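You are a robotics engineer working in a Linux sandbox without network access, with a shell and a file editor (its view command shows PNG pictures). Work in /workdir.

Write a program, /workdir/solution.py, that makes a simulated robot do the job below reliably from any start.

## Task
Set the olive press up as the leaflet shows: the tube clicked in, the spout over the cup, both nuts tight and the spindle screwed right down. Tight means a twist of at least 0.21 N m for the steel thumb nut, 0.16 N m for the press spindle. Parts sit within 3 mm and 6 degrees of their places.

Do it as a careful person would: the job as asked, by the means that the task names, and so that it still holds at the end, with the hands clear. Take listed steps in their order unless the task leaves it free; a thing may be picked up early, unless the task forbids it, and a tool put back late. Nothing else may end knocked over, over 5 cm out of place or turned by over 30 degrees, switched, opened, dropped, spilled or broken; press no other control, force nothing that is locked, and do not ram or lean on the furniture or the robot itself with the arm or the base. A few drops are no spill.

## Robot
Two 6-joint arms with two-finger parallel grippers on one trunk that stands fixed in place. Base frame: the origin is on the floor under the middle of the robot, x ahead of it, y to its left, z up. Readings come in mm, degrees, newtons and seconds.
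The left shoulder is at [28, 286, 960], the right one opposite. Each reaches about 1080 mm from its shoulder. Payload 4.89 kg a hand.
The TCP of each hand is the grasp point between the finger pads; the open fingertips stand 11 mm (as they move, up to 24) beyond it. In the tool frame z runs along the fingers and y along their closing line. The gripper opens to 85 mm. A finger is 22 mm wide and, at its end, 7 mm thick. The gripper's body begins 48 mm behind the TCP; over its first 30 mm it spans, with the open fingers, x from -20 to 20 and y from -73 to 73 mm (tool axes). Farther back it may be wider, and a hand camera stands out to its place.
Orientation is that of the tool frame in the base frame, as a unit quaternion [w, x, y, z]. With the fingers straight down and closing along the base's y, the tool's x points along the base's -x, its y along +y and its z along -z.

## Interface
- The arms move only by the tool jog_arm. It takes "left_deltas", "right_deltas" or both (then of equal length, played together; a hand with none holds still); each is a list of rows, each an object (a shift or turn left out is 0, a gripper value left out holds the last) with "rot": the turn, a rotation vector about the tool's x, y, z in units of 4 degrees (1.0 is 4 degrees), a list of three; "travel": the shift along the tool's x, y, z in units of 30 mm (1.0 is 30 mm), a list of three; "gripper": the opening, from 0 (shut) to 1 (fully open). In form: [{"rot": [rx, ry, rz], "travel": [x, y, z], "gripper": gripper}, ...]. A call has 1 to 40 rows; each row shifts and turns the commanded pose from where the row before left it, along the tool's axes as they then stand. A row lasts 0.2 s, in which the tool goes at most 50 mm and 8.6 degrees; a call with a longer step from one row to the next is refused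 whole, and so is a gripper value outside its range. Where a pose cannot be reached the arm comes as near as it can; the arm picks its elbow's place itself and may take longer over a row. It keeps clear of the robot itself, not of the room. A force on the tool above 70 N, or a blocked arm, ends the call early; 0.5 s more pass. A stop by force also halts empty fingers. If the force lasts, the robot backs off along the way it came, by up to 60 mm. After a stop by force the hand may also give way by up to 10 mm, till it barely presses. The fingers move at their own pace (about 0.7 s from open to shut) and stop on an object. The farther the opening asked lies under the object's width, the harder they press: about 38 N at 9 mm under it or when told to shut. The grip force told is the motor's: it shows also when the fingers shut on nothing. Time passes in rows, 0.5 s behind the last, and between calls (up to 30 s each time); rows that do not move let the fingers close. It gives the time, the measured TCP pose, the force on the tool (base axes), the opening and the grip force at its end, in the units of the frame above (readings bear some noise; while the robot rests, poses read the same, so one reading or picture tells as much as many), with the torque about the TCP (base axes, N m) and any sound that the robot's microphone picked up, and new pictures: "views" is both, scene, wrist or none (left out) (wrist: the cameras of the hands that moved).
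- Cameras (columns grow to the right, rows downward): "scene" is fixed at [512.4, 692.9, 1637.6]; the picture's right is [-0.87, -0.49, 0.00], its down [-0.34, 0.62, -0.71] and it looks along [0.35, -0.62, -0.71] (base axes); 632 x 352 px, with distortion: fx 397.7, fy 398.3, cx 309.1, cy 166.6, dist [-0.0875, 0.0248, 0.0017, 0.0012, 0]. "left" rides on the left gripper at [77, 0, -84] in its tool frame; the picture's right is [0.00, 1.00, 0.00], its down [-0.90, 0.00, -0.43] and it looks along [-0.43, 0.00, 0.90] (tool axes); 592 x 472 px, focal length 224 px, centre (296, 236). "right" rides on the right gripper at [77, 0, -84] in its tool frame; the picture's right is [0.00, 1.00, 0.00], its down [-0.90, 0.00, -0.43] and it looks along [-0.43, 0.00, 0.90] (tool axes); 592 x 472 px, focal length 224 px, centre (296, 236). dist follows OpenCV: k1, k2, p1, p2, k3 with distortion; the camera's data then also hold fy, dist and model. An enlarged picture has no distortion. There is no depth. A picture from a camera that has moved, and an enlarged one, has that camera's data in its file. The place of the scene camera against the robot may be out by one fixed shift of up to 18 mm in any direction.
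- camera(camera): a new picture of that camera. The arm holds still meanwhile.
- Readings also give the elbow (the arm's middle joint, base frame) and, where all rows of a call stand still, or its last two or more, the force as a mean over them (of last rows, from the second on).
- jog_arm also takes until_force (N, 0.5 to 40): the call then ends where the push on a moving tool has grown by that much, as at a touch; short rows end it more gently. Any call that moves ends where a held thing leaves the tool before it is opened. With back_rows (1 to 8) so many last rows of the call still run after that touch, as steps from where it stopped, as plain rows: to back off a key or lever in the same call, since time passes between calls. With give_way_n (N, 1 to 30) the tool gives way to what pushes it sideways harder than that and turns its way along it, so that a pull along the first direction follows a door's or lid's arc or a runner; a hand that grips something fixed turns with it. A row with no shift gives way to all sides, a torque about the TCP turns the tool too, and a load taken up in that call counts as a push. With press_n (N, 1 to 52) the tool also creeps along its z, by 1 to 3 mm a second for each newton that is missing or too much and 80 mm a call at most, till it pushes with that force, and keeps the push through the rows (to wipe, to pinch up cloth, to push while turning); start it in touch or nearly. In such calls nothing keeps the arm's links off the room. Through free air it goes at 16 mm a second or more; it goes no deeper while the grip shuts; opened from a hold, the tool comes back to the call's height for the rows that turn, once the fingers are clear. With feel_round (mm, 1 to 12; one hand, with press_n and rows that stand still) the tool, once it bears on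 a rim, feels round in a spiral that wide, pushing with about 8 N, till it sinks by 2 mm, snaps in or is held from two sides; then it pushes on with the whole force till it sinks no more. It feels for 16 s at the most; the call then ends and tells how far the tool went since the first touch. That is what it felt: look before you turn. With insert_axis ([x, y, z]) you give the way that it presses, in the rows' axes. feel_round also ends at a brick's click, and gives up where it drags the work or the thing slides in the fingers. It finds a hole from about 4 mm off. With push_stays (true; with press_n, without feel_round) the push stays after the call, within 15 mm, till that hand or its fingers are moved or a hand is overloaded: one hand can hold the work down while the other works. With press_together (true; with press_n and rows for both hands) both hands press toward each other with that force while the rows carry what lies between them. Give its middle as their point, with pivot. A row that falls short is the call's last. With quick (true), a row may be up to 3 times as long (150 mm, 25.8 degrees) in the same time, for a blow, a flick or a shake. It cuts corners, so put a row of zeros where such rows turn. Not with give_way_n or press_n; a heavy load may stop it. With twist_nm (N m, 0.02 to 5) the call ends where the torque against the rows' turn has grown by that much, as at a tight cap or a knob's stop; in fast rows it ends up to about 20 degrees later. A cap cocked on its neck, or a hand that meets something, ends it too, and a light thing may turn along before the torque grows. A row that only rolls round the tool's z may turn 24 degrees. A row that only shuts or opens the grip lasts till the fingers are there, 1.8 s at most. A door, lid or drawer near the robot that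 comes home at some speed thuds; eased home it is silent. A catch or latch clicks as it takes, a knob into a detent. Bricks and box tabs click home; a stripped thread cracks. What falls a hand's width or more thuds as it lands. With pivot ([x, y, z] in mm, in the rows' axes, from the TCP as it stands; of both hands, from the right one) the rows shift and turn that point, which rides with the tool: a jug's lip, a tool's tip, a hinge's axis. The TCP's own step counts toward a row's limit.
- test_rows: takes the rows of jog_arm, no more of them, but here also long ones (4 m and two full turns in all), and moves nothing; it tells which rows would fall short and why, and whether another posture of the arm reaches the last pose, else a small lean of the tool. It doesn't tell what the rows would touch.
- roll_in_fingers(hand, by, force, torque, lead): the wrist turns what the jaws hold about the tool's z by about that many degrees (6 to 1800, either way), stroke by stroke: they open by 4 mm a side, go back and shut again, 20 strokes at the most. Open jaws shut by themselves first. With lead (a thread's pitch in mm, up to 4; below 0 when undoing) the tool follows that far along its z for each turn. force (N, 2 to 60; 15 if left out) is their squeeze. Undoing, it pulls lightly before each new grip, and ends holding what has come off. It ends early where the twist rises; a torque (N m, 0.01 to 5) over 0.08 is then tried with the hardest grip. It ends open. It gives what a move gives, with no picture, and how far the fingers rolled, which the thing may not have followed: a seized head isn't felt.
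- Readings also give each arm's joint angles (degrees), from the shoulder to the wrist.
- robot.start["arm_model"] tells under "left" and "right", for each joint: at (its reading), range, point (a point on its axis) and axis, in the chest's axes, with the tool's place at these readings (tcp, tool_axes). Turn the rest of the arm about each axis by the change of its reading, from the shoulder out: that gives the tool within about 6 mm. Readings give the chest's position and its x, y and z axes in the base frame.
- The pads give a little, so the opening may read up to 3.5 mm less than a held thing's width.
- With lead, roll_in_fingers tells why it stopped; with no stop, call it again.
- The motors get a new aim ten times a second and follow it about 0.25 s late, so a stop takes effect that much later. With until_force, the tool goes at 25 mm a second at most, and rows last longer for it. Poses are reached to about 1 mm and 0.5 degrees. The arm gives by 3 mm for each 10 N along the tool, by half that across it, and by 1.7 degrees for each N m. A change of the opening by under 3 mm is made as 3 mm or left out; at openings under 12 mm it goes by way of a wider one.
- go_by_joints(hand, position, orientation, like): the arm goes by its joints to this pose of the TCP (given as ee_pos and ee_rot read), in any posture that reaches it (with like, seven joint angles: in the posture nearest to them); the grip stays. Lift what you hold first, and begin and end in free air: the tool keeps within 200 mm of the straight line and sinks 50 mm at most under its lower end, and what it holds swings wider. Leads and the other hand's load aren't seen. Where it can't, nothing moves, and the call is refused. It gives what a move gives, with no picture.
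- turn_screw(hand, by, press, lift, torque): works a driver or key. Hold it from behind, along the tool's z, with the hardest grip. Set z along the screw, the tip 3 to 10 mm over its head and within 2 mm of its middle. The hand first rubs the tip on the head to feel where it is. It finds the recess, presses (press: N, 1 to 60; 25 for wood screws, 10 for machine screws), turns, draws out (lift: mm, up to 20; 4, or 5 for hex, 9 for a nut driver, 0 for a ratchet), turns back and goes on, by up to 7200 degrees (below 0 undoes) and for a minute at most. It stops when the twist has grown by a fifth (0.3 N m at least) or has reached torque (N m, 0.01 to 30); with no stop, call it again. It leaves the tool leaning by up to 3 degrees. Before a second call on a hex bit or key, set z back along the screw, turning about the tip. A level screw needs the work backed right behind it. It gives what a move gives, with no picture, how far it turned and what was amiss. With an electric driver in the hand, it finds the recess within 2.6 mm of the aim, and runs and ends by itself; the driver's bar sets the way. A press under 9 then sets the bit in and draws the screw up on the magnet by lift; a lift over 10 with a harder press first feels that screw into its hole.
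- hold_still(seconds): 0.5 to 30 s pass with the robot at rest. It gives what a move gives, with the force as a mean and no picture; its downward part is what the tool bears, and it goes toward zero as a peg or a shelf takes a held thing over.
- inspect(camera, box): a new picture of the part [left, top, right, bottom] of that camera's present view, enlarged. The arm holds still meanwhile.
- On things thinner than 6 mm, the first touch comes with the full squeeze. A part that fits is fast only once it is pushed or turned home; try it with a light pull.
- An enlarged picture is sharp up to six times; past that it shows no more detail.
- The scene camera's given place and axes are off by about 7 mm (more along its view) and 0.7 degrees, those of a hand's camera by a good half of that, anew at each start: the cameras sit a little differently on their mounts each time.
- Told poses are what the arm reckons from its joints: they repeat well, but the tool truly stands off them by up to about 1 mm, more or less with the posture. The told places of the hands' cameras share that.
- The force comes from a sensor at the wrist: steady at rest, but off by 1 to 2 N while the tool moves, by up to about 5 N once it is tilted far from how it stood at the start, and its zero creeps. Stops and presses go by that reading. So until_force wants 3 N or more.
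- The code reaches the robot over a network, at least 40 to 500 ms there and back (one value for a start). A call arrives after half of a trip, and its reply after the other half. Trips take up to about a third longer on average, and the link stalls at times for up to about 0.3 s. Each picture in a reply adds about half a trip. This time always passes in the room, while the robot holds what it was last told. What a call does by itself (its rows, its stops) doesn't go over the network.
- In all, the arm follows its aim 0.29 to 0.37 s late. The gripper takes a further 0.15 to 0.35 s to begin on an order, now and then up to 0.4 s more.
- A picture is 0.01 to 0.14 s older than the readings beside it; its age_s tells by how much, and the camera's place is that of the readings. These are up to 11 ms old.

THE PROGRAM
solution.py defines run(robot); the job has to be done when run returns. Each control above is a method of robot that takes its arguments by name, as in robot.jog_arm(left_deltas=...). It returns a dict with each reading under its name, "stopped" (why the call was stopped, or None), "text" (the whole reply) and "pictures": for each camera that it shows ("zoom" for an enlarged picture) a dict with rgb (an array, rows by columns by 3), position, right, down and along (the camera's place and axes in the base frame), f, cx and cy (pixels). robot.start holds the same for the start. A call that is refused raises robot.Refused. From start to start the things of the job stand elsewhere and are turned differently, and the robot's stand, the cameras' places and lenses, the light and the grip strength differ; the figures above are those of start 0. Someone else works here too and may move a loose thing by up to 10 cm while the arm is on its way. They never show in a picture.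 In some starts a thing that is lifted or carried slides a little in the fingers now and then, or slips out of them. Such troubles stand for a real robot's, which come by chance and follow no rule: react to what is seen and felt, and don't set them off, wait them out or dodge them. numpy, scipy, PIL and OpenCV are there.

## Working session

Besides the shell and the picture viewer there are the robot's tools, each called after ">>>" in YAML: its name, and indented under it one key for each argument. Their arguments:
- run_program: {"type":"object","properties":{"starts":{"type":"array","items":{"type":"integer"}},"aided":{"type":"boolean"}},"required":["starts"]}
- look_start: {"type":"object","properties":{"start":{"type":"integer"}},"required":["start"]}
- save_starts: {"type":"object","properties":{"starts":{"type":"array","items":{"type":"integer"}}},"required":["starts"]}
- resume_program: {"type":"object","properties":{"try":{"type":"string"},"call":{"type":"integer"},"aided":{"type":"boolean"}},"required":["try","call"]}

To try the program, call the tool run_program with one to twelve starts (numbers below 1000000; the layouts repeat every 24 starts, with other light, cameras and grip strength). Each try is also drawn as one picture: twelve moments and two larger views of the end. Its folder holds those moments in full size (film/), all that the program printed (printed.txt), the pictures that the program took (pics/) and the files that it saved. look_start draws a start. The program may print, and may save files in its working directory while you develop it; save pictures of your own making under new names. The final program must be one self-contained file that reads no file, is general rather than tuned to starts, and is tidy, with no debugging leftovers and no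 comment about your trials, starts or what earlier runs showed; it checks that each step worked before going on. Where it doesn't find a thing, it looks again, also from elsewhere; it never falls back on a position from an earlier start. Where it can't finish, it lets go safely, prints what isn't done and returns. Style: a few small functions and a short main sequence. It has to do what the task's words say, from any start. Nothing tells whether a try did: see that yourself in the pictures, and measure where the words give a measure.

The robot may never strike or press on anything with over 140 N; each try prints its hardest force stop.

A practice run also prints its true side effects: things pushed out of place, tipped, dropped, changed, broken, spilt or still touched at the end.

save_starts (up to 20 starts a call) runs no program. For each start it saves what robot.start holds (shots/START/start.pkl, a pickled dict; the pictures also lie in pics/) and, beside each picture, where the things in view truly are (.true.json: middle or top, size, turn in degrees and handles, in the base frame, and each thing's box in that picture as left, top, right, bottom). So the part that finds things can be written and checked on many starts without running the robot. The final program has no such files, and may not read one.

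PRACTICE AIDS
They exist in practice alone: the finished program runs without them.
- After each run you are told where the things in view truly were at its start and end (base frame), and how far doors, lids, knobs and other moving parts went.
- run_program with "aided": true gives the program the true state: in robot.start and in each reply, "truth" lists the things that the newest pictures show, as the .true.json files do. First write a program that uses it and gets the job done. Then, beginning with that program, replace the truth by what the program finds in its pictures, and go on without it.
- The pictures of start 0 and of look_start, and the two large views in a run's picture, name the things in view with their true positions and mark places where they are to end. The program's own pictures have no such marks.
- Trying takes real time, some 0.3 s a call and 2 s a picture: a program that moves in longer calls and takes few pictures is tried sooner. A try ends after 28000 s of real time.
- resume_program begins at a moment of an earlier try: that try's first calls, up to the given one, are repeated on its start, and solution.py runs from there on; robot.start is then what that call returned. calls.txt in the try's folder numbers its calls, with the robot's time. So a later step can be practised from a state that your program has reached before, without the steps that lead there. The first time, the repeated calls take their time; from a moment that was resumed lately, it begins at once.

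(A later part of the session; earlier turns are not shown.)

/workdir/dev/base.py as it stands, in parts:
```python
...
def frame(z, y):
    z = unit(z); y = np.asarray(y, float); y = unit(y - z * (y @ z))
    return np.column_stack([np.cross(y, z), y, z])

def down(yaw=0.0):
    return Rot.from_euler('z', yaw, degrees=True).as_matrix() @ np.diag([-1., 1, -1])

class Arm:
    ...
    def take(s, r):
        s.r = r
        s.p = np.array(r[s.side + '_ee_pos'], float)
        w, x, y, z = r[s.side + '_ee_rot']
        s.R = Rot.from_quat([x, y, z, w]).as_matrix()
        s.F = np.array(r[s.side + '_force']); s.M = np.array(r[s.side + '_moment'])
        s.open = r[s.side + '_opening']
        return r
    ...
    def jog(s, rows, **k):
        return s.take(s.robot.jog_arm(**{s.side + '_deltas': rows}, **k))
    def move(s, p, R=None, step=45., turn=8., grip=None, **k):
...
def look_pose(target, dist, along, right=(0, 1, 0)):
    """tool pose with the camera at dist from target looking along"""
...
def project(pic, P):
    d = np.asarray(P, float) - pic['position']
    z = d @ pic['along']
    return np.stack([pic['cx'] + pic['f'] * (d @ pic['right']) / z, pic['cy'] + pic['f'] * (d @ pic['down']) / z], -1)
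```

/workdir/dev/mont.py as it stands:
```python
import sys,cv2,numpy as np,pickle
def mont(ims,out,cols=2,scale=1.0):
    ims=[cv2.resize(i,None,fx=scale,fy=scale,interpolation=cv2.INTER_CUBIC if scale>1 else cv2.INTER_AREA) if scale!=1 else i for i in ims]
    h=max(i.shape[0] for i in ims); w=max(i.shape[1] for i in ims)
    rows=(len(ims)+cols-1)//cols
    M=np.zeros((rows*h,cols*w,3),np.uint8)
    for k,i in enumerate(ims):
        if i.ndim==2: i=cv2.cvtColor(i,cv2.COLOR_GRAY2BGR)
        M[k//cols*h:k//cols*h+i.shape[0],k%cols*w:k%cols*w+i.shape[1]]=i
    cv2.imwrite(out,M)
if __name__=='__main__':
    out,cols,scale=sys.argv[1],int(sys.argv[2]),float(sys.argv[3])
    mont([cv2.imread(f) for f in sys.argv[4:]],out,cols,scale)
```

View /workdir/pics/a.png

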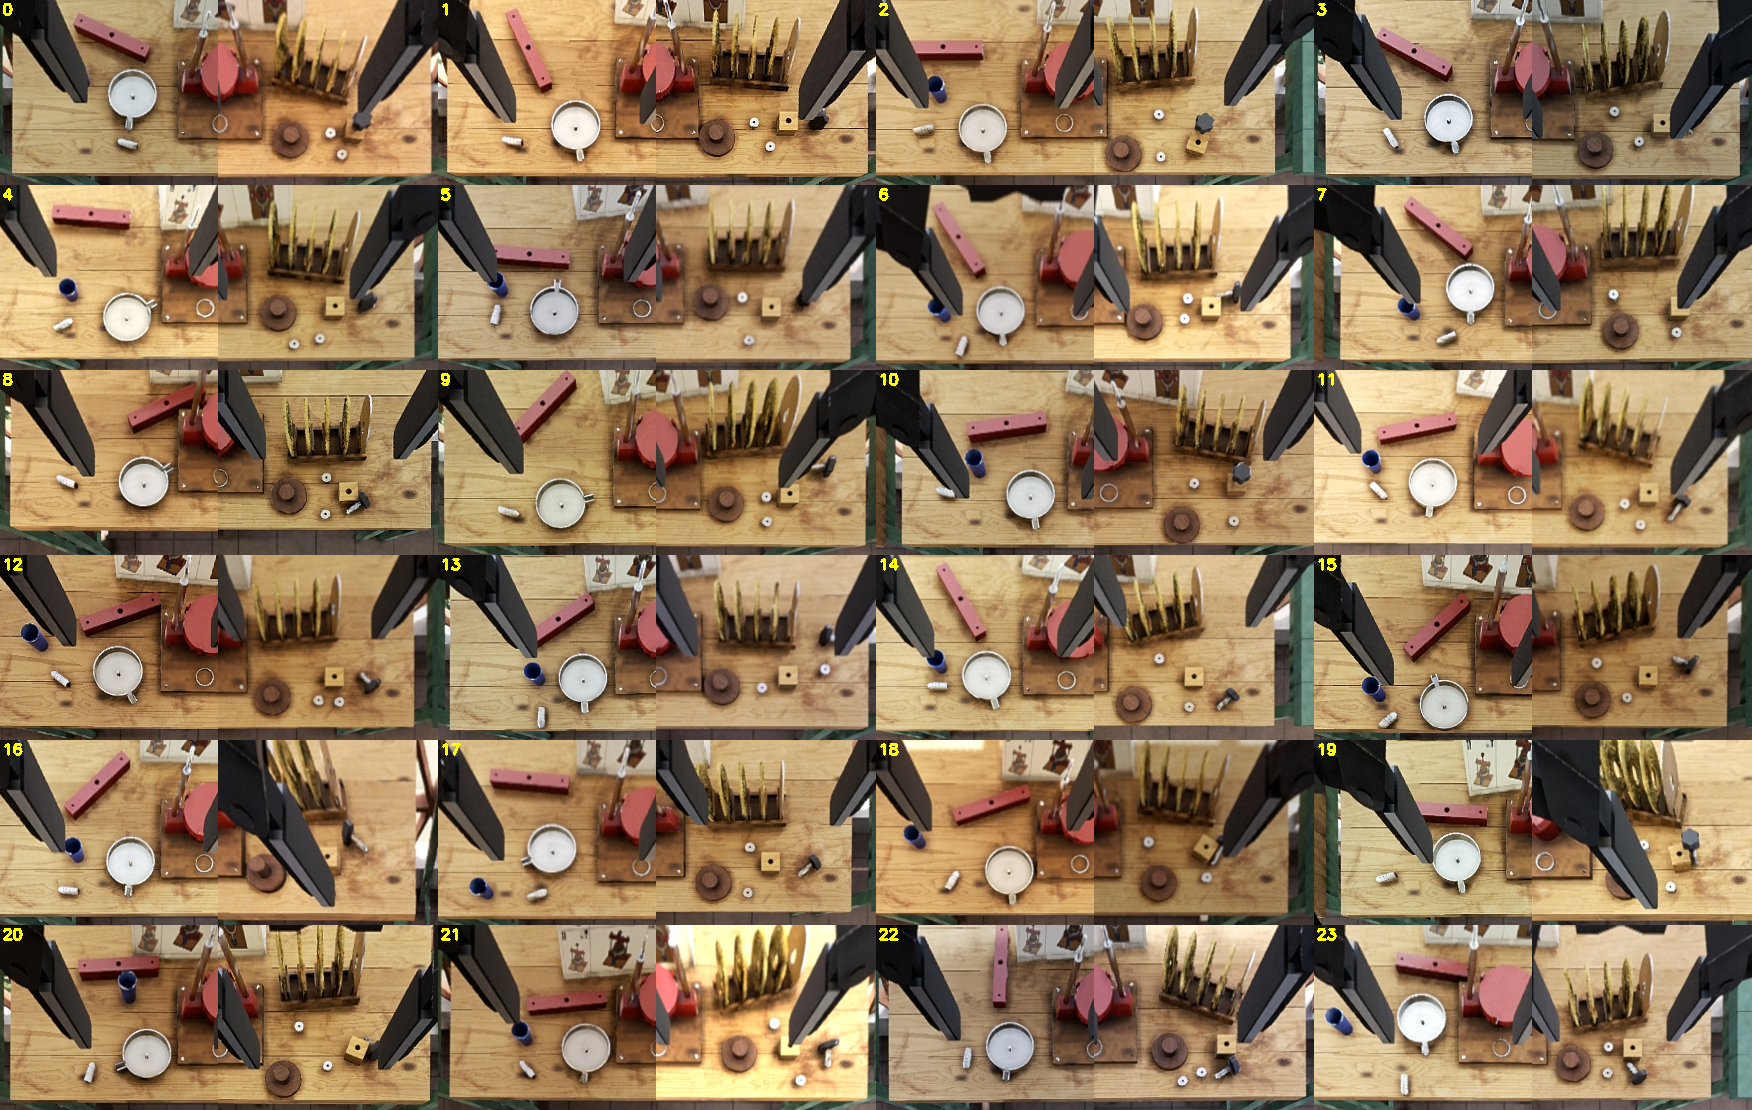

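```bash
cd /workdir; cat >> dev/base.py <<'E'

UPPER, FORE, SIDE, NECK, HAND = 425., 392., 134., 100., 242.
DOWN = np.diag([-1., 1, -1])
def mirror(side): return np.diag([1., -1 if side == 'left' else 1, 1])
def rx(a): c, s = math.cos(math.radians(a)), math.sin(math.radians(a)); return np.array([[1, 0, 0], [0, c, -s], [0, s, c]])
def ry(a): c, s = math.cos(math.radians(a)), math.sin(math.radians(a)); return np.array([[c, 0, s], [0, 1, 0], [-s, 0, c]])
def rz(a): c, s = math.cos(math.radians(a)), math.sin(math.radians(a)); return np.array([[c, -s, 0], [s, c, 0], [0, 0, 1]])
SH = np.array([60., -420, 960])
def fk(side, q):
    M = mirror(side); Z = rz(q[0]); phi = q[1] + q[2] - q[3]
    elbow = SH + Z @ ry(q[1])[:, 2] * UPPER
    w1 = elbow + Z @ ry(q[1] + q[2])[:, 2] * FORE
    w2 = w1 + Z[:, 1] * SIDE
    w3 = w2 + Z @ ry(phi)[:, 0] * NECK
    R = Z @ ry(phi) @ rx(90 - q[4]) @ rz(-q[5]) @ DOWN
    return M @ (w3 + R[:, 2] * HAND), M @ R @ M, np.array([elbow, w1, w2, w3]) @ M
def ik(side, p, R, flip=False):
    M = mirror(side); R = M @ R @ M; w = M @ p - R[:, 2] * HAND - SH
    rho = math.hypot(w[0], w[1])
    if rho < SIDE + 60: return None
    q1 = math.degrees(math.atan2(w[1], w[0]) - math.asin(SIDE / rho))
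    A = rz(-q1) @ R @ DOWN
    s = -1 if flip else 1
    b = math.degrees(math.atan2(-A[1, 2], s * math.hypot(A[1, 0], A[1, 1])))
    phi = math.degrees(math.atan2(s * A[0, 2], s * A[2, 2]))
    q6 = -math.degrees(math.atan2(s * A[1, 0], s * A[1, 1]))
    v = rz(-q1) @ w - ry(phi)[:, 0] * NECK
    d = math.hypot(v[0], v[2])
    c = (d * d - UPPER ** 2 - FORE ** 2) / (2 * UPPER * FORE)
    if abs(c) > 1: return None
    q3 = math.acos(c)
    q2 = math.degrees(math.atan2(v[0], v[2]) - math.atan2(FORE * math.sin(q3), UPPER + FORE * c)); q3 = math.degrees(q3)
    return np.array([q1, q2, q3, (q2 + q3 - phi + 76.5) % 360 - 76.5, (90 - b + 180) % 360 - 180, q6])
E
python3 - <<'E'
import sys,pickle; sys.path.insert(0,'/workdir/dev')
from base import *
for s in (0,1,16,19):
  d=pickle.load(open(f'/workdir/shots/{s}/start.pkl','rb'))
  for side in('left','right'):
    q=np.delete(d['arm_model'][side]['at'],2); A=Arm(None,side,d)
    p,R,_=fk(side,q); print((p-A.p).round(1),np.degrees(Rot.from_matrix(R.T@A.R).magnitude()).round(2),(ik(side,A.p,A.R)-q).round(2), q)
for side,p,q in [('right',[677,-50,973],[24.7,25.6,98.3,154.7,103.3,21.2]),('left',[785.9,395.2,896.1],[-10.1,30.8,99.5,155.6,85.7,-9.3]),('right',[866.2,-271.4,1022.2],[0.9,65.9,2.6,58.4,89.5,0.8])]:
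    P,R,_=fk(side,q); print((P-p).round(1), ik(side,P,R))
q=np.array([10,30,100,40,-70,60.]);P,R,_=fk('left',q);print(ik('left',P,R,True))
E
cat > dev/e1.py <<'E'
def zoom(robot, cam, pic, P, half):
    u, v = project(pic, P)
    w = half; h = half * 472 / 592
    box = [int(max(0, u - w)), int(max(0, v - h)), int(min(592, u + w)), int(min(472, v + h))]
    return robot.inspect(camera=cam, box=box)['pictures']['zoom']
def run(robot):
    L = Arm(robot, 'left', robot.start); R = Arm(robot, 'right', robot.start)
    R.move([750, -200, 1000], down())
    a = rz(-45)[:, 0]
    p, Q = look_pose([750, -200, 1070], 520, a, right=np.cross(a, [0, 0, -1]))
    L.move([480, 200, 1150], Q)
    r = L.move(p, Q, views='wrist'); pic = r['pictures']['left']
    out = []
    for yaw, g in ((-45, 1), (-45, 0.35), (-45, 0.12), (45, 0.35), (135, 0.35)):
        R.move([750, -200, 1000], down(yaw), grip=g)
        R.jog([dict(gripper=g)] * 6)
        out.append((zoom(robot, 'left', pic, [750, -200, 1080], 70), R.p, R.R, R.open))
    pickle.dump(out, open('grip.pkl', 'wb'))
    # finger length against the opening
    R.move([650, -560, 900], down(), grip=1)
    for g in (1, 0.65, 0.35, 0.12, 0):
        R.move([650, -560, 775], down(), grip=g)
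        R.jog([dict(gripper=g)] * 6)
        r = R.jog([dict(travel=[0, 0, 0.05])] * 20, until_force=4)
        print(g, R.open, R.p, R.F, r['stopped'])
        R.move([650, -560, 775], down())
    print(r['text'])
    R.move([650, -560, 900], down(), grip=1)
    L.move([480, 200, 1150], Q)
    L.move([500, 250, 1150], down())
    # wrist flip
    R.move([600, -350, 1150], ry(-60) @ down())
    p, Q = np.array([650, -350, 1150.]), ry(-60) @ down(180)
    q = ik('right', p, Q, True); print(q)
    x, y, z, w = Rot.from_matrix(Q).as_quat()
    try:
        r = R.take(robot.go_by_joints(hand='right', position=list(p), orientation=[w, x, y, z], like=list(np.insert(q, 2, 0))))
        print(r['text'])
    except robot.Refused as e:
        print('refused', e)
E
cat dev/base.py dev/e1.py > solution.py
```

```text
[ 0.2 -0.2  0.2] 0.08 [-0.04 -0.04  0.06  0.01 -0.07 -0.08] [13.57  4.02 81.82 85.88 89.96 13.49]
[ 0.   0.1 -0.1] 0.07 [ 0.01  0.03 -0.06 -0.09  0.04  0.03] [ 1.8  -2.24 93.1  90.91 90.19  1.78]
[-0.1  0.   0.3] 0.03 [ 0.01  0.03  0.    0.01  0.02 -0.01] [ 8.14 -1.39 96.99 95.62 89.98  8.16]
[ 0.1  0.2 -0. ] 0.03 [-0.01 -0.03  0.03  0.03  0.01 -0.02] [ 1.27 -8.05 92.69 84.61 89.99  1.28]
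[0.2 0.1 0.1] 0.04 [ 0.01 -0.    0.   -0.04 -0.01  0.  ] [ 7.27 -2.37 87.69 85.36 90.01  7.28]
[ 0.  -0.1 -0. ] 0.06 [ 0.02 -0.04  0.04  0.05  0.02 -0.  ] [-55.25 -18.7  113.19  94.44  89.98 -55.23]
[ 0.2 -0.1  0.2] 0.03 [ 0.   -0.02  0.04  0.01  0.01 -0.02] [20.66 12.2  86.64 98.86 89.99 20.68]
[ 0.  -0.1  0.2] 0.08 [-0.04 -0.    0.02 -0.02 -0.07 -0.03] [-59.9  -18.67 105.68  86.95  90.01 -60.02]
[0.3 0.1 0.6] [ 24.7  25.6  98.3 154.7 103.3  21.2]
[-0.1 -0.5 -0. ] [-10.1  30.8  99.5 155.6  85.7  -9.3]
[ 0.3  0.2 -0.8] [ 0.9 65.9  2.6 58.4 89.5  0.8]
[ 10.  30. 100.  40. -70.  60.]
```

>>> run_program:
  starts: [0]

```text
start 0: the program ran to its end; ended at 84 s after 44 calls; force stops 0; side effects: none; picture: runs/007_start0/film.png
truly, at the start (base frame, mm): blue tasting cup middle [898.0, 396.0, 763.0], turned -112.0 degrees; spouted oil pan middle [830.0, 234.0, 752.0], turned -97.0 degrees; woven press mat middle [927.0, -250.0, 806.0], turned -16.0 degrees; woven press mat middle [913.0, -300.0, 806.0], turned -16.0 degrees; steel press disc middle [871.0, -450.0, 806.0], turned -16.0 degrees; woven press mat middle [899.0, -350.0, 806.0], turned -16.0 degrees; woven press mat middle [885.0, -400.0, 806.0], turned -16.0 degrees; wooden pressure block middle [708.0, -277.0, 758.0], turned -121.0 degrees; red cross beam middle [1030.0, 297.0, 752.0], turned 66.0 degrees; centre tube middle [692.0, 248.0, 751.0], turned 73.0 degrees; steel thumb nut middle [656.0, -437.0, 748.0], turned -103.0 degrees; steel thumb nut middle [723.0, -400.0, 748.0], turned -131.0 degrees; press spindle middle [727.0, -472.0, 781.0], turned -97.0 degrees
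truly, at the end (base frame, mm): blue tasting cup middle [898.0, 396.0, 763.0], turned -112.0 degrees; spouted oil pan middle [830.0, 234.0, 752.0], turned -97.0 degrees; woven press mat middle [927.0, -250.0, 806.0], turned -16.0 degrees; woven press mat middle [913.0, -300.0, 806.0], turned -16.0 degrees; steel press disc middle [871.0, -450.0, 806.0], turned -16.0 degrees; woven press mat middle [899.0, -350.0, 806.0], turned -16.0 degrees; woven press mat middle [885.0, -400.0, 806.0], turned -16.0 degrees; wooden pressure block middle [708.0, -277.0, 758.0], turned -121.0 degrees; red cross beam middle [1030.0, 297.0, 752.0], turned 66.0 degrees; centre tube middle [692.0, 248.0, 751.0], turned 73.0 degrees; steel thumb nut middle [656.0, -437.0, 748.0], turned -103.0 degrees; steel thumb nut middle [723.0, -400.0, 748.0], turned -131.0 degrees; press spindle middle [727.0, -472.0, 781.0], turned -97.0 degrees; spindle block middle [727.0, -472.0, 755.0], turned -97.0 degrees
5.6, 139.3, 90.3, -26.1]
right at [ 649.7 -559.6  774.8] err [-0.3  0.4 -0.2] 0.6 [-26.2, 33.5, 0.0, 105.9, 139.8, 89.8, -25.8]
0 0.0 [ 649.9 -560.   763.6] [ 0.3 -0.2  1. ] stopped in row 10 (right hand): the force on the tool changed by as much as was asked; the commanded pose now lies on the row's line, as far along as the tool got
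right at [ 649.9 -560.1  774.9] err [-0.1 -0.1 -0.1] 0.4 [-26.1, 33.7, 0.0, 105.3, 138.6, 90.0, -26.3]
clock: 70.5
left_ee_pos: [459.8, 90.6, 1103.0]
left_ee_rot: [0.491, 0.323, 0.782, -0.207]
left_force: [1.2, -1.8, -0.4]
left_moment: [0.07, -0.02, 0.06]
left_opening: 85.2
left_grasp_force: 0.0
left_joint angles: [8.9, -10.5, 0.0, 141.3, 190.0, 57.8, -17.3]
left_elbow: [-18.1, 425.1, 1378.1]
right_ee_pos: [649.9, -560.0, 763.6]
right_ee_rot: [0.003, 0.004, 1.0, 0.0]
right_force: [0.3, -0.2, 1.0]
right_moment: [0.06, 0.04, -0.01]
right_opening: 0.0
right_grasp_force: 27.4
right_joint angles: [-26.2, 34.8, 0.0, 106.0, 141.1, 89.8, -25.8]
right_elbow: [280.9, -520.9, 1309.0]
right joints allow a turn about the tool's z of: [200.0, -150.0]
chest position: [-0.2, -0.1, 960.0]
chest axes: [[1.0, 0.0, 0.0], [0.0, 1.0, 0.0], [0.0, 0.0, 1.0]]
stopped in row 10 (right hand): the force on the tool changed by as much as was asked; the commanded pose now lies on the row's line, as far along as the tool got
right at [ 649.9 -560.   900.4] err [-0.1  0.   0.4] 0.3 [-26.1, 22.2, 0.0, 100.5, 122.8, 90.0, -26.3]
left at [ 480.   200.8 1149.9] err [ 0.   0.8 -0.1] 0.4 [-15.8, -26.6, 0.0, 140.2, 158.8, 37.8, -37.7]
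left at [ 500.5  249.8 1150.4] err [ 0.5 -0.2  0.4] 0.4 [4.8, -5.4, 0.0, 94.2, 89.0, 90.2, 4.7]
right at [ 599.4 -348.8 1149.4] err [-0.6  1.2 -0.6] 0.2 [-11.0, -11.2, 0.0, 130.5, 178.8, 80.7, -5.6]
[ -9.8426331    3.01497029  90.95406678 -26.40021017 -81.48660041
  -4.95789356]
clock: 84.3
left_ee_pos: [500.4, 249.7, 1150.2]
left_ee_rot: [0.003, 0.001, 1.0, 0.002]
left_force: [0.4, 0.3, 0.4]
left_moment: [-0.06, 0.05, 0.01]
left_opening: 85.2
left_grasp_force: 0.1
left_joint angles: [4.8, -5.4, 0.0, 94.2, 89.1, 90.2, 4.7]
left_elbow: [19.0, 416.0, 1383.0]
right_ee_pos: [650.4, -350.2, 1150.4]
right_ee_rot: [0.0, 0.865, 0.0, 0.502]
right_force: [0.3, -0.5, -0.5]
right_moment: [0.09, -0.13, 0.11]
right_opening: 85.2
right_grasp_force: 0.0
right_joint angles: [-9.9, 2.9, 0.0, 91.1, -26.1, -81.4, -5.0]
right_elbow: [82.9, -417.1, 1384.0]
chest position: [-0.2, -0.1, 960.0]
chest axes: [[1.0, 0.0, 0.0], [0.0, 1.0, 0.0], [0.0, 0.0, 1.0]]
```

```bash
cd /workdir; grep -E '^(1|0|0\.[0-9]+) ' runs/007_start0/printed.txt | cut -c1-70; python3 - <<'E'
import pickle,sys,numpy as np,cv2
sys.path.insert(0,'dev')
from mont import *
from base import *
ims=[]
for z,p,R,o in pickle.load(open('runs/007_start0/grip.pkl','rb')):
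    h=R[:,np.argmin(abs(z['along']@R[:,:2]))]
    a=np.arange(-130,130,0.8); b=np.arange(-260,50,0.8)
    P=p+a[None,:,None]*h+b[:,None,None]*R[:,2]
    uv=project(z,P).astype(np.float32)
    im=cv2.remap(z['rgb'],uv[...,0],uv[...,1],cv2.INTER_LINEAR)[...,::-1].copy()
    im=(255*(im/255.)**0.55).astype(np.uint8)
    for x in range(-120,121,20):
        for y in range(-260,50,20):
            cv2.circle(im,(int((x+130)/0.8),int((y+260)/0.8)),1,(0,0,255) if x and y else (0,255,0),-1)
    cv2.putText(im,str(o),(2,14),0,0.5,(0,255,255),2)
    ims.append(im)
mont(ims,'pics/a.png',3,1.5)
E
```

```text
1 85.2 [ 649.8 -560.9  750.6] [ 0.7 -0.6  0.9] stopped in row 19 (righ
0.65 55.3 [ 650.4 -560.2  759.7] [ 0.1 -0.8  0.8] stopped in row 12 (r
0.35 29.2 [ 649.7 -559.8  763.2] [ 0.8 -0.1  0.8] stopped in row 10 (r
0.12 10.4 [ 650.5 -560.8  764. ] [ 0.7 -0.7  0. ] stopped in row 11 (r
0 0.0 [ 649.9 -560.   763.6] [ 0.3 -0.2  1. ] stopped in row 10 (right
```

View /workdir/pics/a.png

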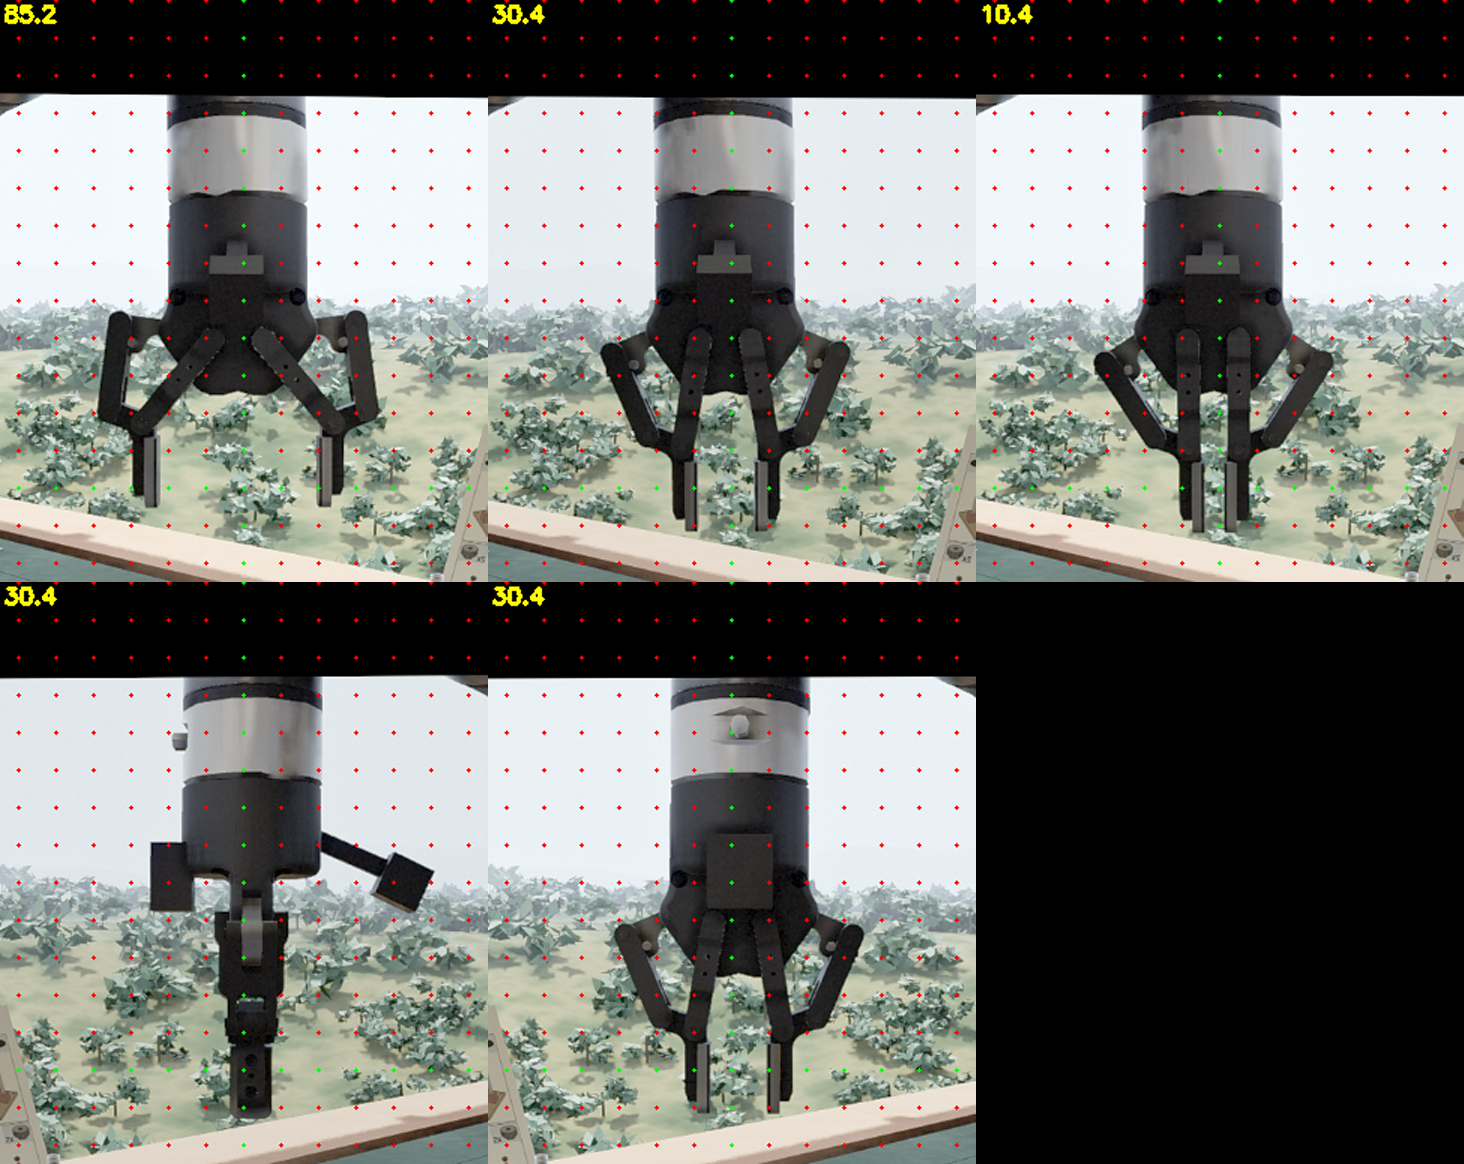

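```bash
cd /workdir
mkdir -p src; cat > src/00_head.py <<'E'
"""Sets up the olive press in the order of its leaflet.

Lengths are in mm, angles in degrees, and poses are 4x4 matrices in the robot's base frame.
"""
import itertools
import math

import cv2
import numpy as np
from scipy.ndimage import gaussian_filter1d
from scipy.optimize import least_squares
from scipy.spatial.transform import Rotation


class Trouble(Exception):
    """A step did not work out."""


E
cat > src/10_pose.py <<'E'
# ---------------------------------------------------------------- poses

def shift(x=0.0, y=0.0, z=0.0):
    pose = np.eye(4)
    pose[:3, 3] = x, y, z
    return pose


def spin(axis, angle):
    """A turn about the 'x', 'y' or 'z' axis."""
    i, j = {'x': (1, 2), 'y': (2, 0), 'z': (0, 1)}[axis]
    c, s = math.cos(math.radians(angle)), math.sin(math.radians(angle))
    pose = np.eye(4)
    pose[i, i], pose[i, j], pose[j, i], pose[j, j] = c, -s, s, c
    return pose


def nudge(six):
    """The pose made of a shift and a rotation vector."""
    pose = shift(*six[:3])
    pose[:3, :3] = Rotation.from_rotvec(six[3:], degrees=True).as_matrix()
    return pose


def between(a, b):
    """The shift and rotation vector from pose a to pose b, in a's axes."""
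    step = inverse(a) @ b
    return np.r_[step[:3, 3], Rotation.from_matrix(step[:3, :3]).as_rotvec(degrees=True)]


def inverse(pose):
    back = np.eye(4)
    back[:3, :3] = pose[:3, :3].T
    return back @ shift(*-pose[:3, 3])


def carry(pose, points):
    return np.asarray(points, float) @ pose[:3, :3].T + pose[:3, 3]


def norm(vectors):
    return np.linalg.norm(vectors, axis=-1)


def unit(vectors):
    return vectors / np.maximum(norm(vectors), 1e-9)[..., None]


def bearing(vector):
    return math.degrees(math.atan2(vector[1], vector[0]))


def pointing(azimuth=0, tilt=0, roll=0):
    """The tool's attitude: fingers down, tilted to point towards an azimuth, rolled about itself."""
    return spin('z', azimuth) @ spin('y', 180 - tilt) @ spin('z', roll)


E
cat > src/20_kin.py <<'E'
# ---------------------------------------------------------------- the arms' build

SHOULDER = np.array([60.0, -420.0, 960.0])      # of the right arm; the left one is its mirror image
UPPER_ARM, FOREARM, WRIST_SIDE, WRIST_NECK, HAND = 425.0, 392.0, 134.0, 100.0, 242.0
JOINT_LOW = np.array([-100, -60, 12, -60, -160, -170])
JOINT_HIGH = np.array([100, 105, 155, 265, 160, 170])
MIRROR = {'right': np.eye(4), 'left': np.diag([1.0, -1.0, 1.0, 1.0])}


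def forward(side, joints):
    """The tool's pose, and the places of the elbow and the three wrist joints."""
    elbow = shift(*SHOULDER) @ spin('z', joints[0]) @ spin('y', joints[1]) @ shift(z=UPPER_ARM)
    first = elbow @ spin('y', joints[2]) @ shift(z=FOREARM)
    second = first @ shift(y=WRIST_SIDE) @ spin('y', -joints[3])
    third = second @ shift(x=WRIST_NECK) @ spin('x', 90 - joints[4])
    tool = third @ spin('z', -joints[5]) @ pointing() @ shift(z=HAND)
    links = carry(MIRROR[side], [link[:3, 3] for link in (elbow, first, second, third)])
    return MIRROR[side] @ tool @ MIRROR[side], links


def backward(side, tool, flipped=False):
    """The joint angles for a pose of the tool, or None where the arm cannot take it."""
    tool = MIRROR[side] @ tool @ MIRROR[side]
    wrist = tool[:3, 3] - HAND * tool[:3, 2] - SHOULDER
    if norm(wrist[:2]) < 2 * WRIST_SIDE:
        return None
    pan = bearing(wrist) - math.degrees(math.asin(WRIST_SIDE / norm(wrist[:2])))
    turns = (spin('z', -pan) @ tool @ pointing())[:3, :3]
    sign = -1 if flipped else 1
    pitch = bearing(sign * turns[[2, 0], 2])
    swing = bearing([-turns[1, 2], sign * norm(turns[1, :2])])
    roll = -bearing(sign * turns[1, [1, 0]])
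    x, _, z = carry(spin('z', -pan), wrist) - WRIST_NECK * spin('y', pitch)[:3, 0]
    cosine = (x * x + z * z - UPPER_ARM ** 2 - FOREARM ** 2) / (2 * UPPER_ARM * FOREARM)
    if abs(cosine) > 1:
        return None
    bend = math.acos(cosine)
    lift = bearing([z, x]) - bearing([UPPER_ARM + FOREARM * cosine, FOREARM * math.sin(bend)])
    bend = math.degrees(bend)
    joints = np.array([pan, lift, bend, (lift + bend - pitch + 76) % 360 - 76, -swing if False else swing, roll])
    joints[4] = 180 * sign - swing if False else joints[4]
    inside = np.all(joints > JOINT_LOW) and np.all(joints < JOINT_HIGH) and abs(joints[4]) > 20
    return joints if inside else None


E
python3 - <<'E'
import sys
src=''.join(open(f'/workdir/src/{n}.py').read() for n in ('00_head','10_pose','20_kin'))
exec(src)
sys.path.insert(0,'/workdir/dev'); import base
for q in ([10,30,100,40,-70,60.],[10,30,100,140,60,-100.],[-20,10,100,140,120,100.]):
  for side in('left','right'):
    T,l=forward(side,q); p,R,ll=base.fk(side,q)
    print(abs(T[:3,3]-p).max().round(3),abs(T[:3,:3]-R).max().round(3),abs(l-ll).max().round(3),backward(side,T,q[4]<0))
E
```

```text
0.0 0.0 0.0 [ 10.  30. 100.  40. -70.  60.]
0.0 0.0 0.0 [ 10.  30. 100.  40. -70.  60.]
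0.0 0.0 0.0 [  10.   30.  100.  140.   60. -100.]
0.0 0.0 0.0 [  10.   30.  100.  140.   60. -100.]
0.0 0.0 0.0 [-20.  10. 100. 140. 120. 100.]
0.0 0.0 0.0 [-20.  10. 100. 140. 120. 100.]
```

```bash
cd /workdir; python3 - <<'E'
s=open('src/20_kin.py').read()
s=s.replace("-swing if False else swing","swing").replace("    joints[4] = 180 * sign - swing if False else joints[4]\n","")
s+='''def tip_length(opening):
    """How far the fingertips stand beyond the TCP."""
    return 24 - 13.4 * (opening / 85) ** 2.8


def hand_balls(opening):
    """Balls (x, y, z, radius) in the tool's axes that cover the gripper and its camera."""
    tip, half = tip_length(opening), opening / 2
    finger = [(x, half + y, tip - back, r) for x in (-7, 7) for y, back, r in ((3.5, 4, 4), (7, 14, 7), (7, 30, 8))]
    finger += [(0, half + 19, tip - 48, 15), (0, half / 2 + 37, -55, 15), (0, 58, -80, 15), (0, 20, -80, 24)]
    body = [(82, 0, -100, 21), (-42, 0, -102, 24), (0, 0, -125, 42), (0, 0, -165, 42), (0, 0, -205, 45)]
    return np.vstack([finger, np.multiply(finger, (1, -1, 1, 1)), body])


def arm_balls(side, joints, opening, load=()):
    """Balls in the base frame that cover the forearm, the wrist, the hand and its load."""
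    tool, links = forward(side, joints)
    hand = np.vstack([hand_balls(opening), *load])
    limbs = np.vstack([np.linspace(links[0], links[1], 6), np.linspace(links[1], links[3], 3)[1:], links[2]])
    return np.vstack([np.c_[carry(tool, hand[:, :3]), hand[:, 3]], np.c_[limbs, np.full(len(limbs), 58)]])


def clearance(balls, blocks):
    """The least gap between balls and upright blocks (x, y, yaw, half length, half width, rounding, top)."""
    x, y, yaw, length, width, rounding, top = np.array(blocks, float).T
    dx, dy = balls[:, :1] - x, balls[:, 1:2] - y
    c, s = np.cos(np.radians(yaw)), np.sin(np.radians(yaw))
    beside = np.hypot(np.maximum(abs(c * dx + s * dy) - length, 0), np.maximum(abs(c * dy - s * dx) - width, 0))
    beside, above = beside - rounding, balls[:, 2:3] - top
    gap = np.where((beside > 0) & (above > 0), np.hypot(beside, above), np.maximum(beside, above))
    return np.min(gap - balls[:, 3:])


'''
open('src/20_kin.py','w').write(s)
E
cat > mk.sh <<'E'
#!/bin/bash
cd /workdir; cat src/*.py "$@" > solution.py; python3 -m py_compile solution.py
E
chmod +x mk.sh
cat > dev/t1.py <<'E'
def run(robot):
    r = robot.start
    def show(t, r): print(t, r['right_ee_pos'], r['right_ee_rot'], r['right_force'], r['right_moment'], r['clock'])
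    J = lambda rows, **k: robot.jog_arm(right_deltas=rows, **k)
    show('start', r)
    show('big', J([dict(travel=[-1.2, 0, 1])] * 5))
    for i in range(3): show('still', J([{}]))
    for i in range(6): show('0.2', J([dict(travel=[0, 0.2 / 30, 0])]))
    for i in range(4): show('-0.5', J([dict(travel=[0, -0.5 / 30, 0])]))
    for i in range(3): show('rot.2', J([dict(rot=[0.05, 0, 0])]))
    for i in range(4): show('mean', J([{}] * 6))
    for i in range(3): show('hold', robot.hold_still(seconds=3))
    show('back', J([dict(travel=[1.2, 0, -1])] * 5))
    show('still', J([{}]))
    show('big', J([dict(travel=[-1.2, 0, 1])] * 5))
    show('still', J([{}]))
    r = J([dict(rot=[0, 0, 1])] * 10, twist_nm=0.03)
    print(r['text'], list(r))
E
./mk.sh dev/t1.py
```

```text
(no output)
```

>>> run_program:
  starts: [0]
  aided: true

```text
start 0: the program ran to its end; ended at 44 s after 29 calls; force stops 0; side effects: none; picture: runs/008_start0/film.png
truly, at the start (base frame, mm): blue tasting cup middle [898.0, 396.0, 763.0], turned -112.0 degrees; spouted oil pan middle [830.0, 234.0, 752.0], turned -97.0 degrees; woven press mat middle [927.0, -250.0, 806.0], turned -16.0 degrees; woven press mat middle [913.0, -300.0, 806.0], turned -16.0 degrees; steel press disc middle [871.0, -450.0, 806.0], turned -16.0 degrees; woven press mat middle [899.0, -350.0, 806.0], turned -16.0 degrees; woven press mat middle [885.0, -400.0, 806.0], turned -16.0 degrees; wooden pressure block middle [708.0, -277.0, 758.0], turned -121.0 degrees; red cross beam middle [1030.0, 297.0, 752.0], turned 66.0 degrees; centre tube middle [692.0, 248.0, 751.0], turned 73.0 degrees; steel thumb nut middle [656.0, -437.0, 748.0], turned -103.0 degrees; steel thumb nut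 middle [723.0, -400.0, 748.0], turned -131.0 degrees; press spindle middle [727.0, -472.0, 781.0], turned -97.0 degrees
truly, at the end (base frame, mm): blue tasting cup middle [898.0, 396.0, 763.0], turned -112.0 degrees; spouted oil pan middle [830.0, 234.0, 752.0], turned -97.0 degrees; woven press mat middle [927.0, -250.0, 806.0], turned -16.0 degrees; woven press mat middle [913.0, -300.0, 806.0], turned -16.0 degrees; steel press disc middle [871.0, -450.0, 806.0], turned -16.0 degrees; woven press mat middle [899.0, -350.0, 806.0], turned -16.0 degrees; woven press mat middle [885.0, -400.0, 806.0], turned -16.0 degrees; wooden pressure block middle [708.0, -277.0, 758.0], turned -121.0 degrees; red cross beam middle [1030.0, 297.0, 752.0], turned 66.0 degrees; centre tube middle [692.0, 248.0, 751.0], turned 73.0 degrees; steel thumb nut middle [656.0, -437.0, 748.0], turned -103.0 degrees; steel thumb nut middle [723.0, -400.0, 748.0], turned -131.0 degrees; press spindle middle [727.0, -472.0, 781.0], turned -97.0 degrees; spindle block middle [727.0, -472.0, 755.0], turned -97.0 degrees; mat rack middle [899.0, -350.0, 761.0], turned -106.0 degrees
 0.07, -0.02] 13.9
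rot.2 [711.6, -273.0, 986.8] [0.0, 0.0, 1.0, -0.002] [0.7, -0.4, 0.1] [0.06, 0.1, -0.01] 14.8
rot.2 [711.5, -273.1, 986.8] [0.003, 0.0, 1.0, -0.005] [0.7, -0.1, 0.2] [0.02, 0.1, -0.02] 15.7
rot.2 [711.5, -273.0, 986.9] [0.003, 0.0, 1.0, -0.005] [0.8, -0.4, 0.1] [0.07, 0.11, -0.02] 16.7
mean [711.5, -273.0, 986.9] [0.003, 0.0, 1.0, -0.005] [0.6, -0.3, 0.3] [0.04, 0.08, -0.02] 18.6
mean [711.5, -273.0, 986.9] [0.003, 0.0, 1.0, -0.005] [0.6, -0.2, 0.2] [0.04, 0.08, -0.02] 20.5
mean [711.5, -273.0, 986.8] [0.003, 0.0, 1.0, -0.005] [0.6, -0.2, 0.3] [0.04, 0.07, -0.02] 22.4
mean [711.5, -273.0, 986.9] [0.003, 0.0, 1.0, -0.005] [0.6, 0.0, 0.1] [0.01, 0.08, -0.01] 24.4
hold [711.5, -273.0, 986.8] [0.003, 0.0, 1.0, -0.005] [0.9, -0.3, 0.0] [0.04, 0.12, -0.02] 28.0
hold [711.5, -273.0, 986.9] [0.003, 0.0, 1.0, -0.005] [0.8, -0.3, 0.2] [0.04, 0.11, -0.02] 31.6
hold [711.5, -273.0, 986.9] [0.003, 0.0, 1.0, -0.005] [0.8, -0.2, 0.3] [0.04, 0.1, -0.02] 35.2
back [530.9, -271.4, 1137.1] [0.003, 0.0, 1.0, -0.007] [0.9, -0.1, 0.3] [0.01, 0.12, -0.02] 36.9
still [531.0, -271.2, 1136.9] [0.001, 0.0, 1.0, -0.007] [0.8, -0.3, 0.3] [0.04, 0.12, -0.01] 37.8
big [711.7, -272.7, 987.4] [-0.001, -0.001, 1.0, -0.007] [-0.5, -0.8, 0.9] [0.12, -0.08, -0.01] 39.6
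still [711.0, -273.2, 986.7] [0.001, 0.0, 1.0, -0.007] [0.7, -0.2, 0.9] [0.03, 0.09, -0.02] 40.5
clock: 43.6
left_ee_pos: [534.7, 167.5, 1170.3]
left_ee_rot: [0.0, 0.001, 1.0, -0.001]
left_force: [0.4, 0.7, 0.0]
left_moment: [-0.07, 0.07, 0.0]
left_opening: 85.2
left_grasp_force: 0.1
left_joint angles: [13.6, 4.0, 0.0, 81.8, 85.9, 90.0, 13.5]
left_elbow: [87.0, 406.2, 1384.1]
right_ee_pos: [711.3, -273.3, 987.1]
right_ee_rot: [0.002, 0.342, 0.94, -0.005]
right_force: [0.8, -0.5, 0.3]
right_moment: [0.05, 0.1, 0.0]
right_opening: 85.2
right_grasp_force: 0.0
right_joint angles: [1.4, 25.1, 0.0, 82.0, 107.1, 90.7, 41.3]
right_elbow: [240.2, -408.9, 1344.8]
right joints allow a turn about the tool's z of: [130.0, -210.0]
chest position: [-0.2, -0.1, 960.0]
chest axes: [[1.0, 0.0, 0.0], [0.0, 1.0, 0.0], [0.0, 0.0, 1.0]] ['stopped', 'text', 'clock', 'left_ee_pos', 'left_ee_rot', 'left_force', 'left_moment', 'left_opening', 'left_grasp_force', 'left_joint angles', 'left_elbow', 'right_ee_pos', 'right_ee_rot', 'right_force', 'right_moment', 'right_opening', 'right_grasp_force', 'right_joint angles', 'right_elbow', "right joints allow a turn about the tool's z of", 'chest position', 'chest axes', 'truth', 'pictures']
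```

```bash
cd /workdir; head -32 $(ls -d runs/* | tail -1)/printed.txt
```

```text
start [531.1, -272.0, 1137.0] [0.0, 0.0, 1.0, -0.002] [0.0, 0.0, 0.0] [0.0, 0.0, 0.0] 0.0
big [711.4, -272.2, 986.9] [-0.001, 0.0, 1.0, -0.002] [0.8, -0.5, 0.3] [0.07, 0.12, 0.0] 1.7
still [711.2, -272.1, 987.0] [0.001, 0.0, 1.0, -0.002] [0.5, -0.3, 0.3] [0.03, 0.07, -0.02] 2.6
still [711.2, -272.2, 987.0] [0.0, 0.0, 1.0, -0.002] [0.6, -0.1, 0.1] [0.0, 0.07, -0.02] 3.6
still [711.2, -272.2, 987.0] [0.0, 0.0, 1.0, -0.002] [0.8, -0.2, 0.3] [0.02, 0.1, -0.01] 4.5
0.2 [711.2, -272.2, 987.0] [0.0, 0.0, 1.0, -0.002] [0.9, -0.3, 0.3] [0.04, 0.12, -0.01] 5.5
0.2 [711.2, -272.2, 987.0] [0.0, 0.0, 1.0, -0.002] [0.7, -0.2, 0.3] [0.02, 0.1, -0.01] 6.4
0.2 [711.2, -272.2, 987.0] [0.0, 0.0, 1.0, -0.002] [0.6, -0.1, 0.1] [0.01, 0.07, -0.02] 7.3
0.2 [711.2, -272.2, 987.0] [0.0, 0.0, 1.0, -0.002] [0.3, -0.3, 0.1] [0.04, 0.04, -0.02] 8.3
0.2 [711.6, -270.9, 987.0] [0.0, 0.0, 1.0, -0.002] [0.8, -0.1, 0.7] [0.01, 0.1, -0.01] 9.2
0.2 [711.6, -270.9, 987.1] [0.0, 0.0, 1.0, -0.002] [0.7, -0.1, 0.7] [0.01, 0.09, -0.01] 10.1
-0.5 [710.9, -272.2, 987.0] [0.001, 0.0, 1.0, -0.002] [0.9, -0.3, 0.5] [0.04, 0.12, 0.0] 11.1
-0.5 [710.9, -272.2, 987.0] [0.0, 0.0, 1.0, -0.002] [0.7, -0.1, 0.6] [0.01, 0.09, -0.01] 12.0
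-0.5 [710.9, -272.2, 986.9] [0.0, 0.0, 1.0, -0.002] [0.5, -0.3, 0.6] [0.04, 0.06, -0.01] 12.9
-0.5 [711.6, -273.1, 986.8] [0.0, 0.0, 1.0, -0.002] [0.5, -0.3, 0.4] [0.04, 0.07, -0.02] 13.9
rot.2 [711.6, -273.0, 986.8] [0.0, 0.0, 1.0, -0.002] [0.7, -0.4, 0.1] [0.06, 0.1, -0.01] 14.8
rot.2 [711.5, -273.1, 986.8] [0.003, 0.0, 1.0, -0.005] [0.7, -0.1, 0.2] [0.02, 0.1, -0.02] 15.7
rot.2 [711.5, -273.0, 986.9] [0.003, 0.0, 1.0, -0.005] [0.8, -0.4, 0.1] [0.07, 0.11, -0.02] 16.7
mean [711.5, -273.0, 986.9] [0.003, 0.0, 1.0, -0.005] [0.6, -0.3, 0.3] [0.04, 0.08, -0.02] 18.6
mean [711.5, -273.0, 986.9] [0.003, 0.0, 1.0, -0.005] [0.6, -0.2, 0.2] [0.04, 0.08, -0.02] 20.5
mean [711.5, -273.0, 986.8] [0.003, 0.0, 1.0, -0.005] [0.6, -0.2, 0.3] [0.04, 0.07, -0.02] 22.4
mean [711.5, -273.0, 986.9] [0.003, 0.0, 1.0, -0.005] [0.6, 0.0, 0.1] [0.01, 0.08, -0.01] 24.4
hold [711.5, -273.0, 986.8] [0.003, 0.0, 1.0, -0.005] [0.9, -0.3, 0.0] [0.04, 0.12, -0.02] 28.0
hold [711.5, -273.0, 986.9] [0.003, 0.0, 1.0, -0.005] [0.8, -0.3, 0.2] [0.04, 0.11, -0.02] 31.6
hold [711.5, -273.0, 986.9] [0.003, 0.0, 1.0, -0.005] [0.8, -0.2, 0.3] [0.04, 0.1, -0.02] 35.2
back [530.9, -271.4, 1137.1] [0.003, 0.0, 1.0, -0.007] [0.9, -0.1, 0.3] [0.01, 0.12, -0.02] 36.9
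still [531.0, -271.2, 1136.9] [0.001, 0.0, 1.0, -0.007] [0.8, -0.3, 0.3] [0.04, 0.12, -0.01] 37.8
big [711.7, -272.7, 987.4] [-0.001, -0.001, 1.0, -0.007] [-0.5, -0.8, 0.9] [0.12, -0.08, -0.01] 39.6
still [711.0, -273.2, 986.7] [0.001, 0.0, 1.0, -0.007] [0.7, -0.2, 0.9] [0.03, 0.09, -0.02] 40.5
clock: 43.6
left_ee_pos: [534.7, 167.5, 1170.3]
left_ee_rot: [0.0, 0.001, 1.0, -0.001]
```

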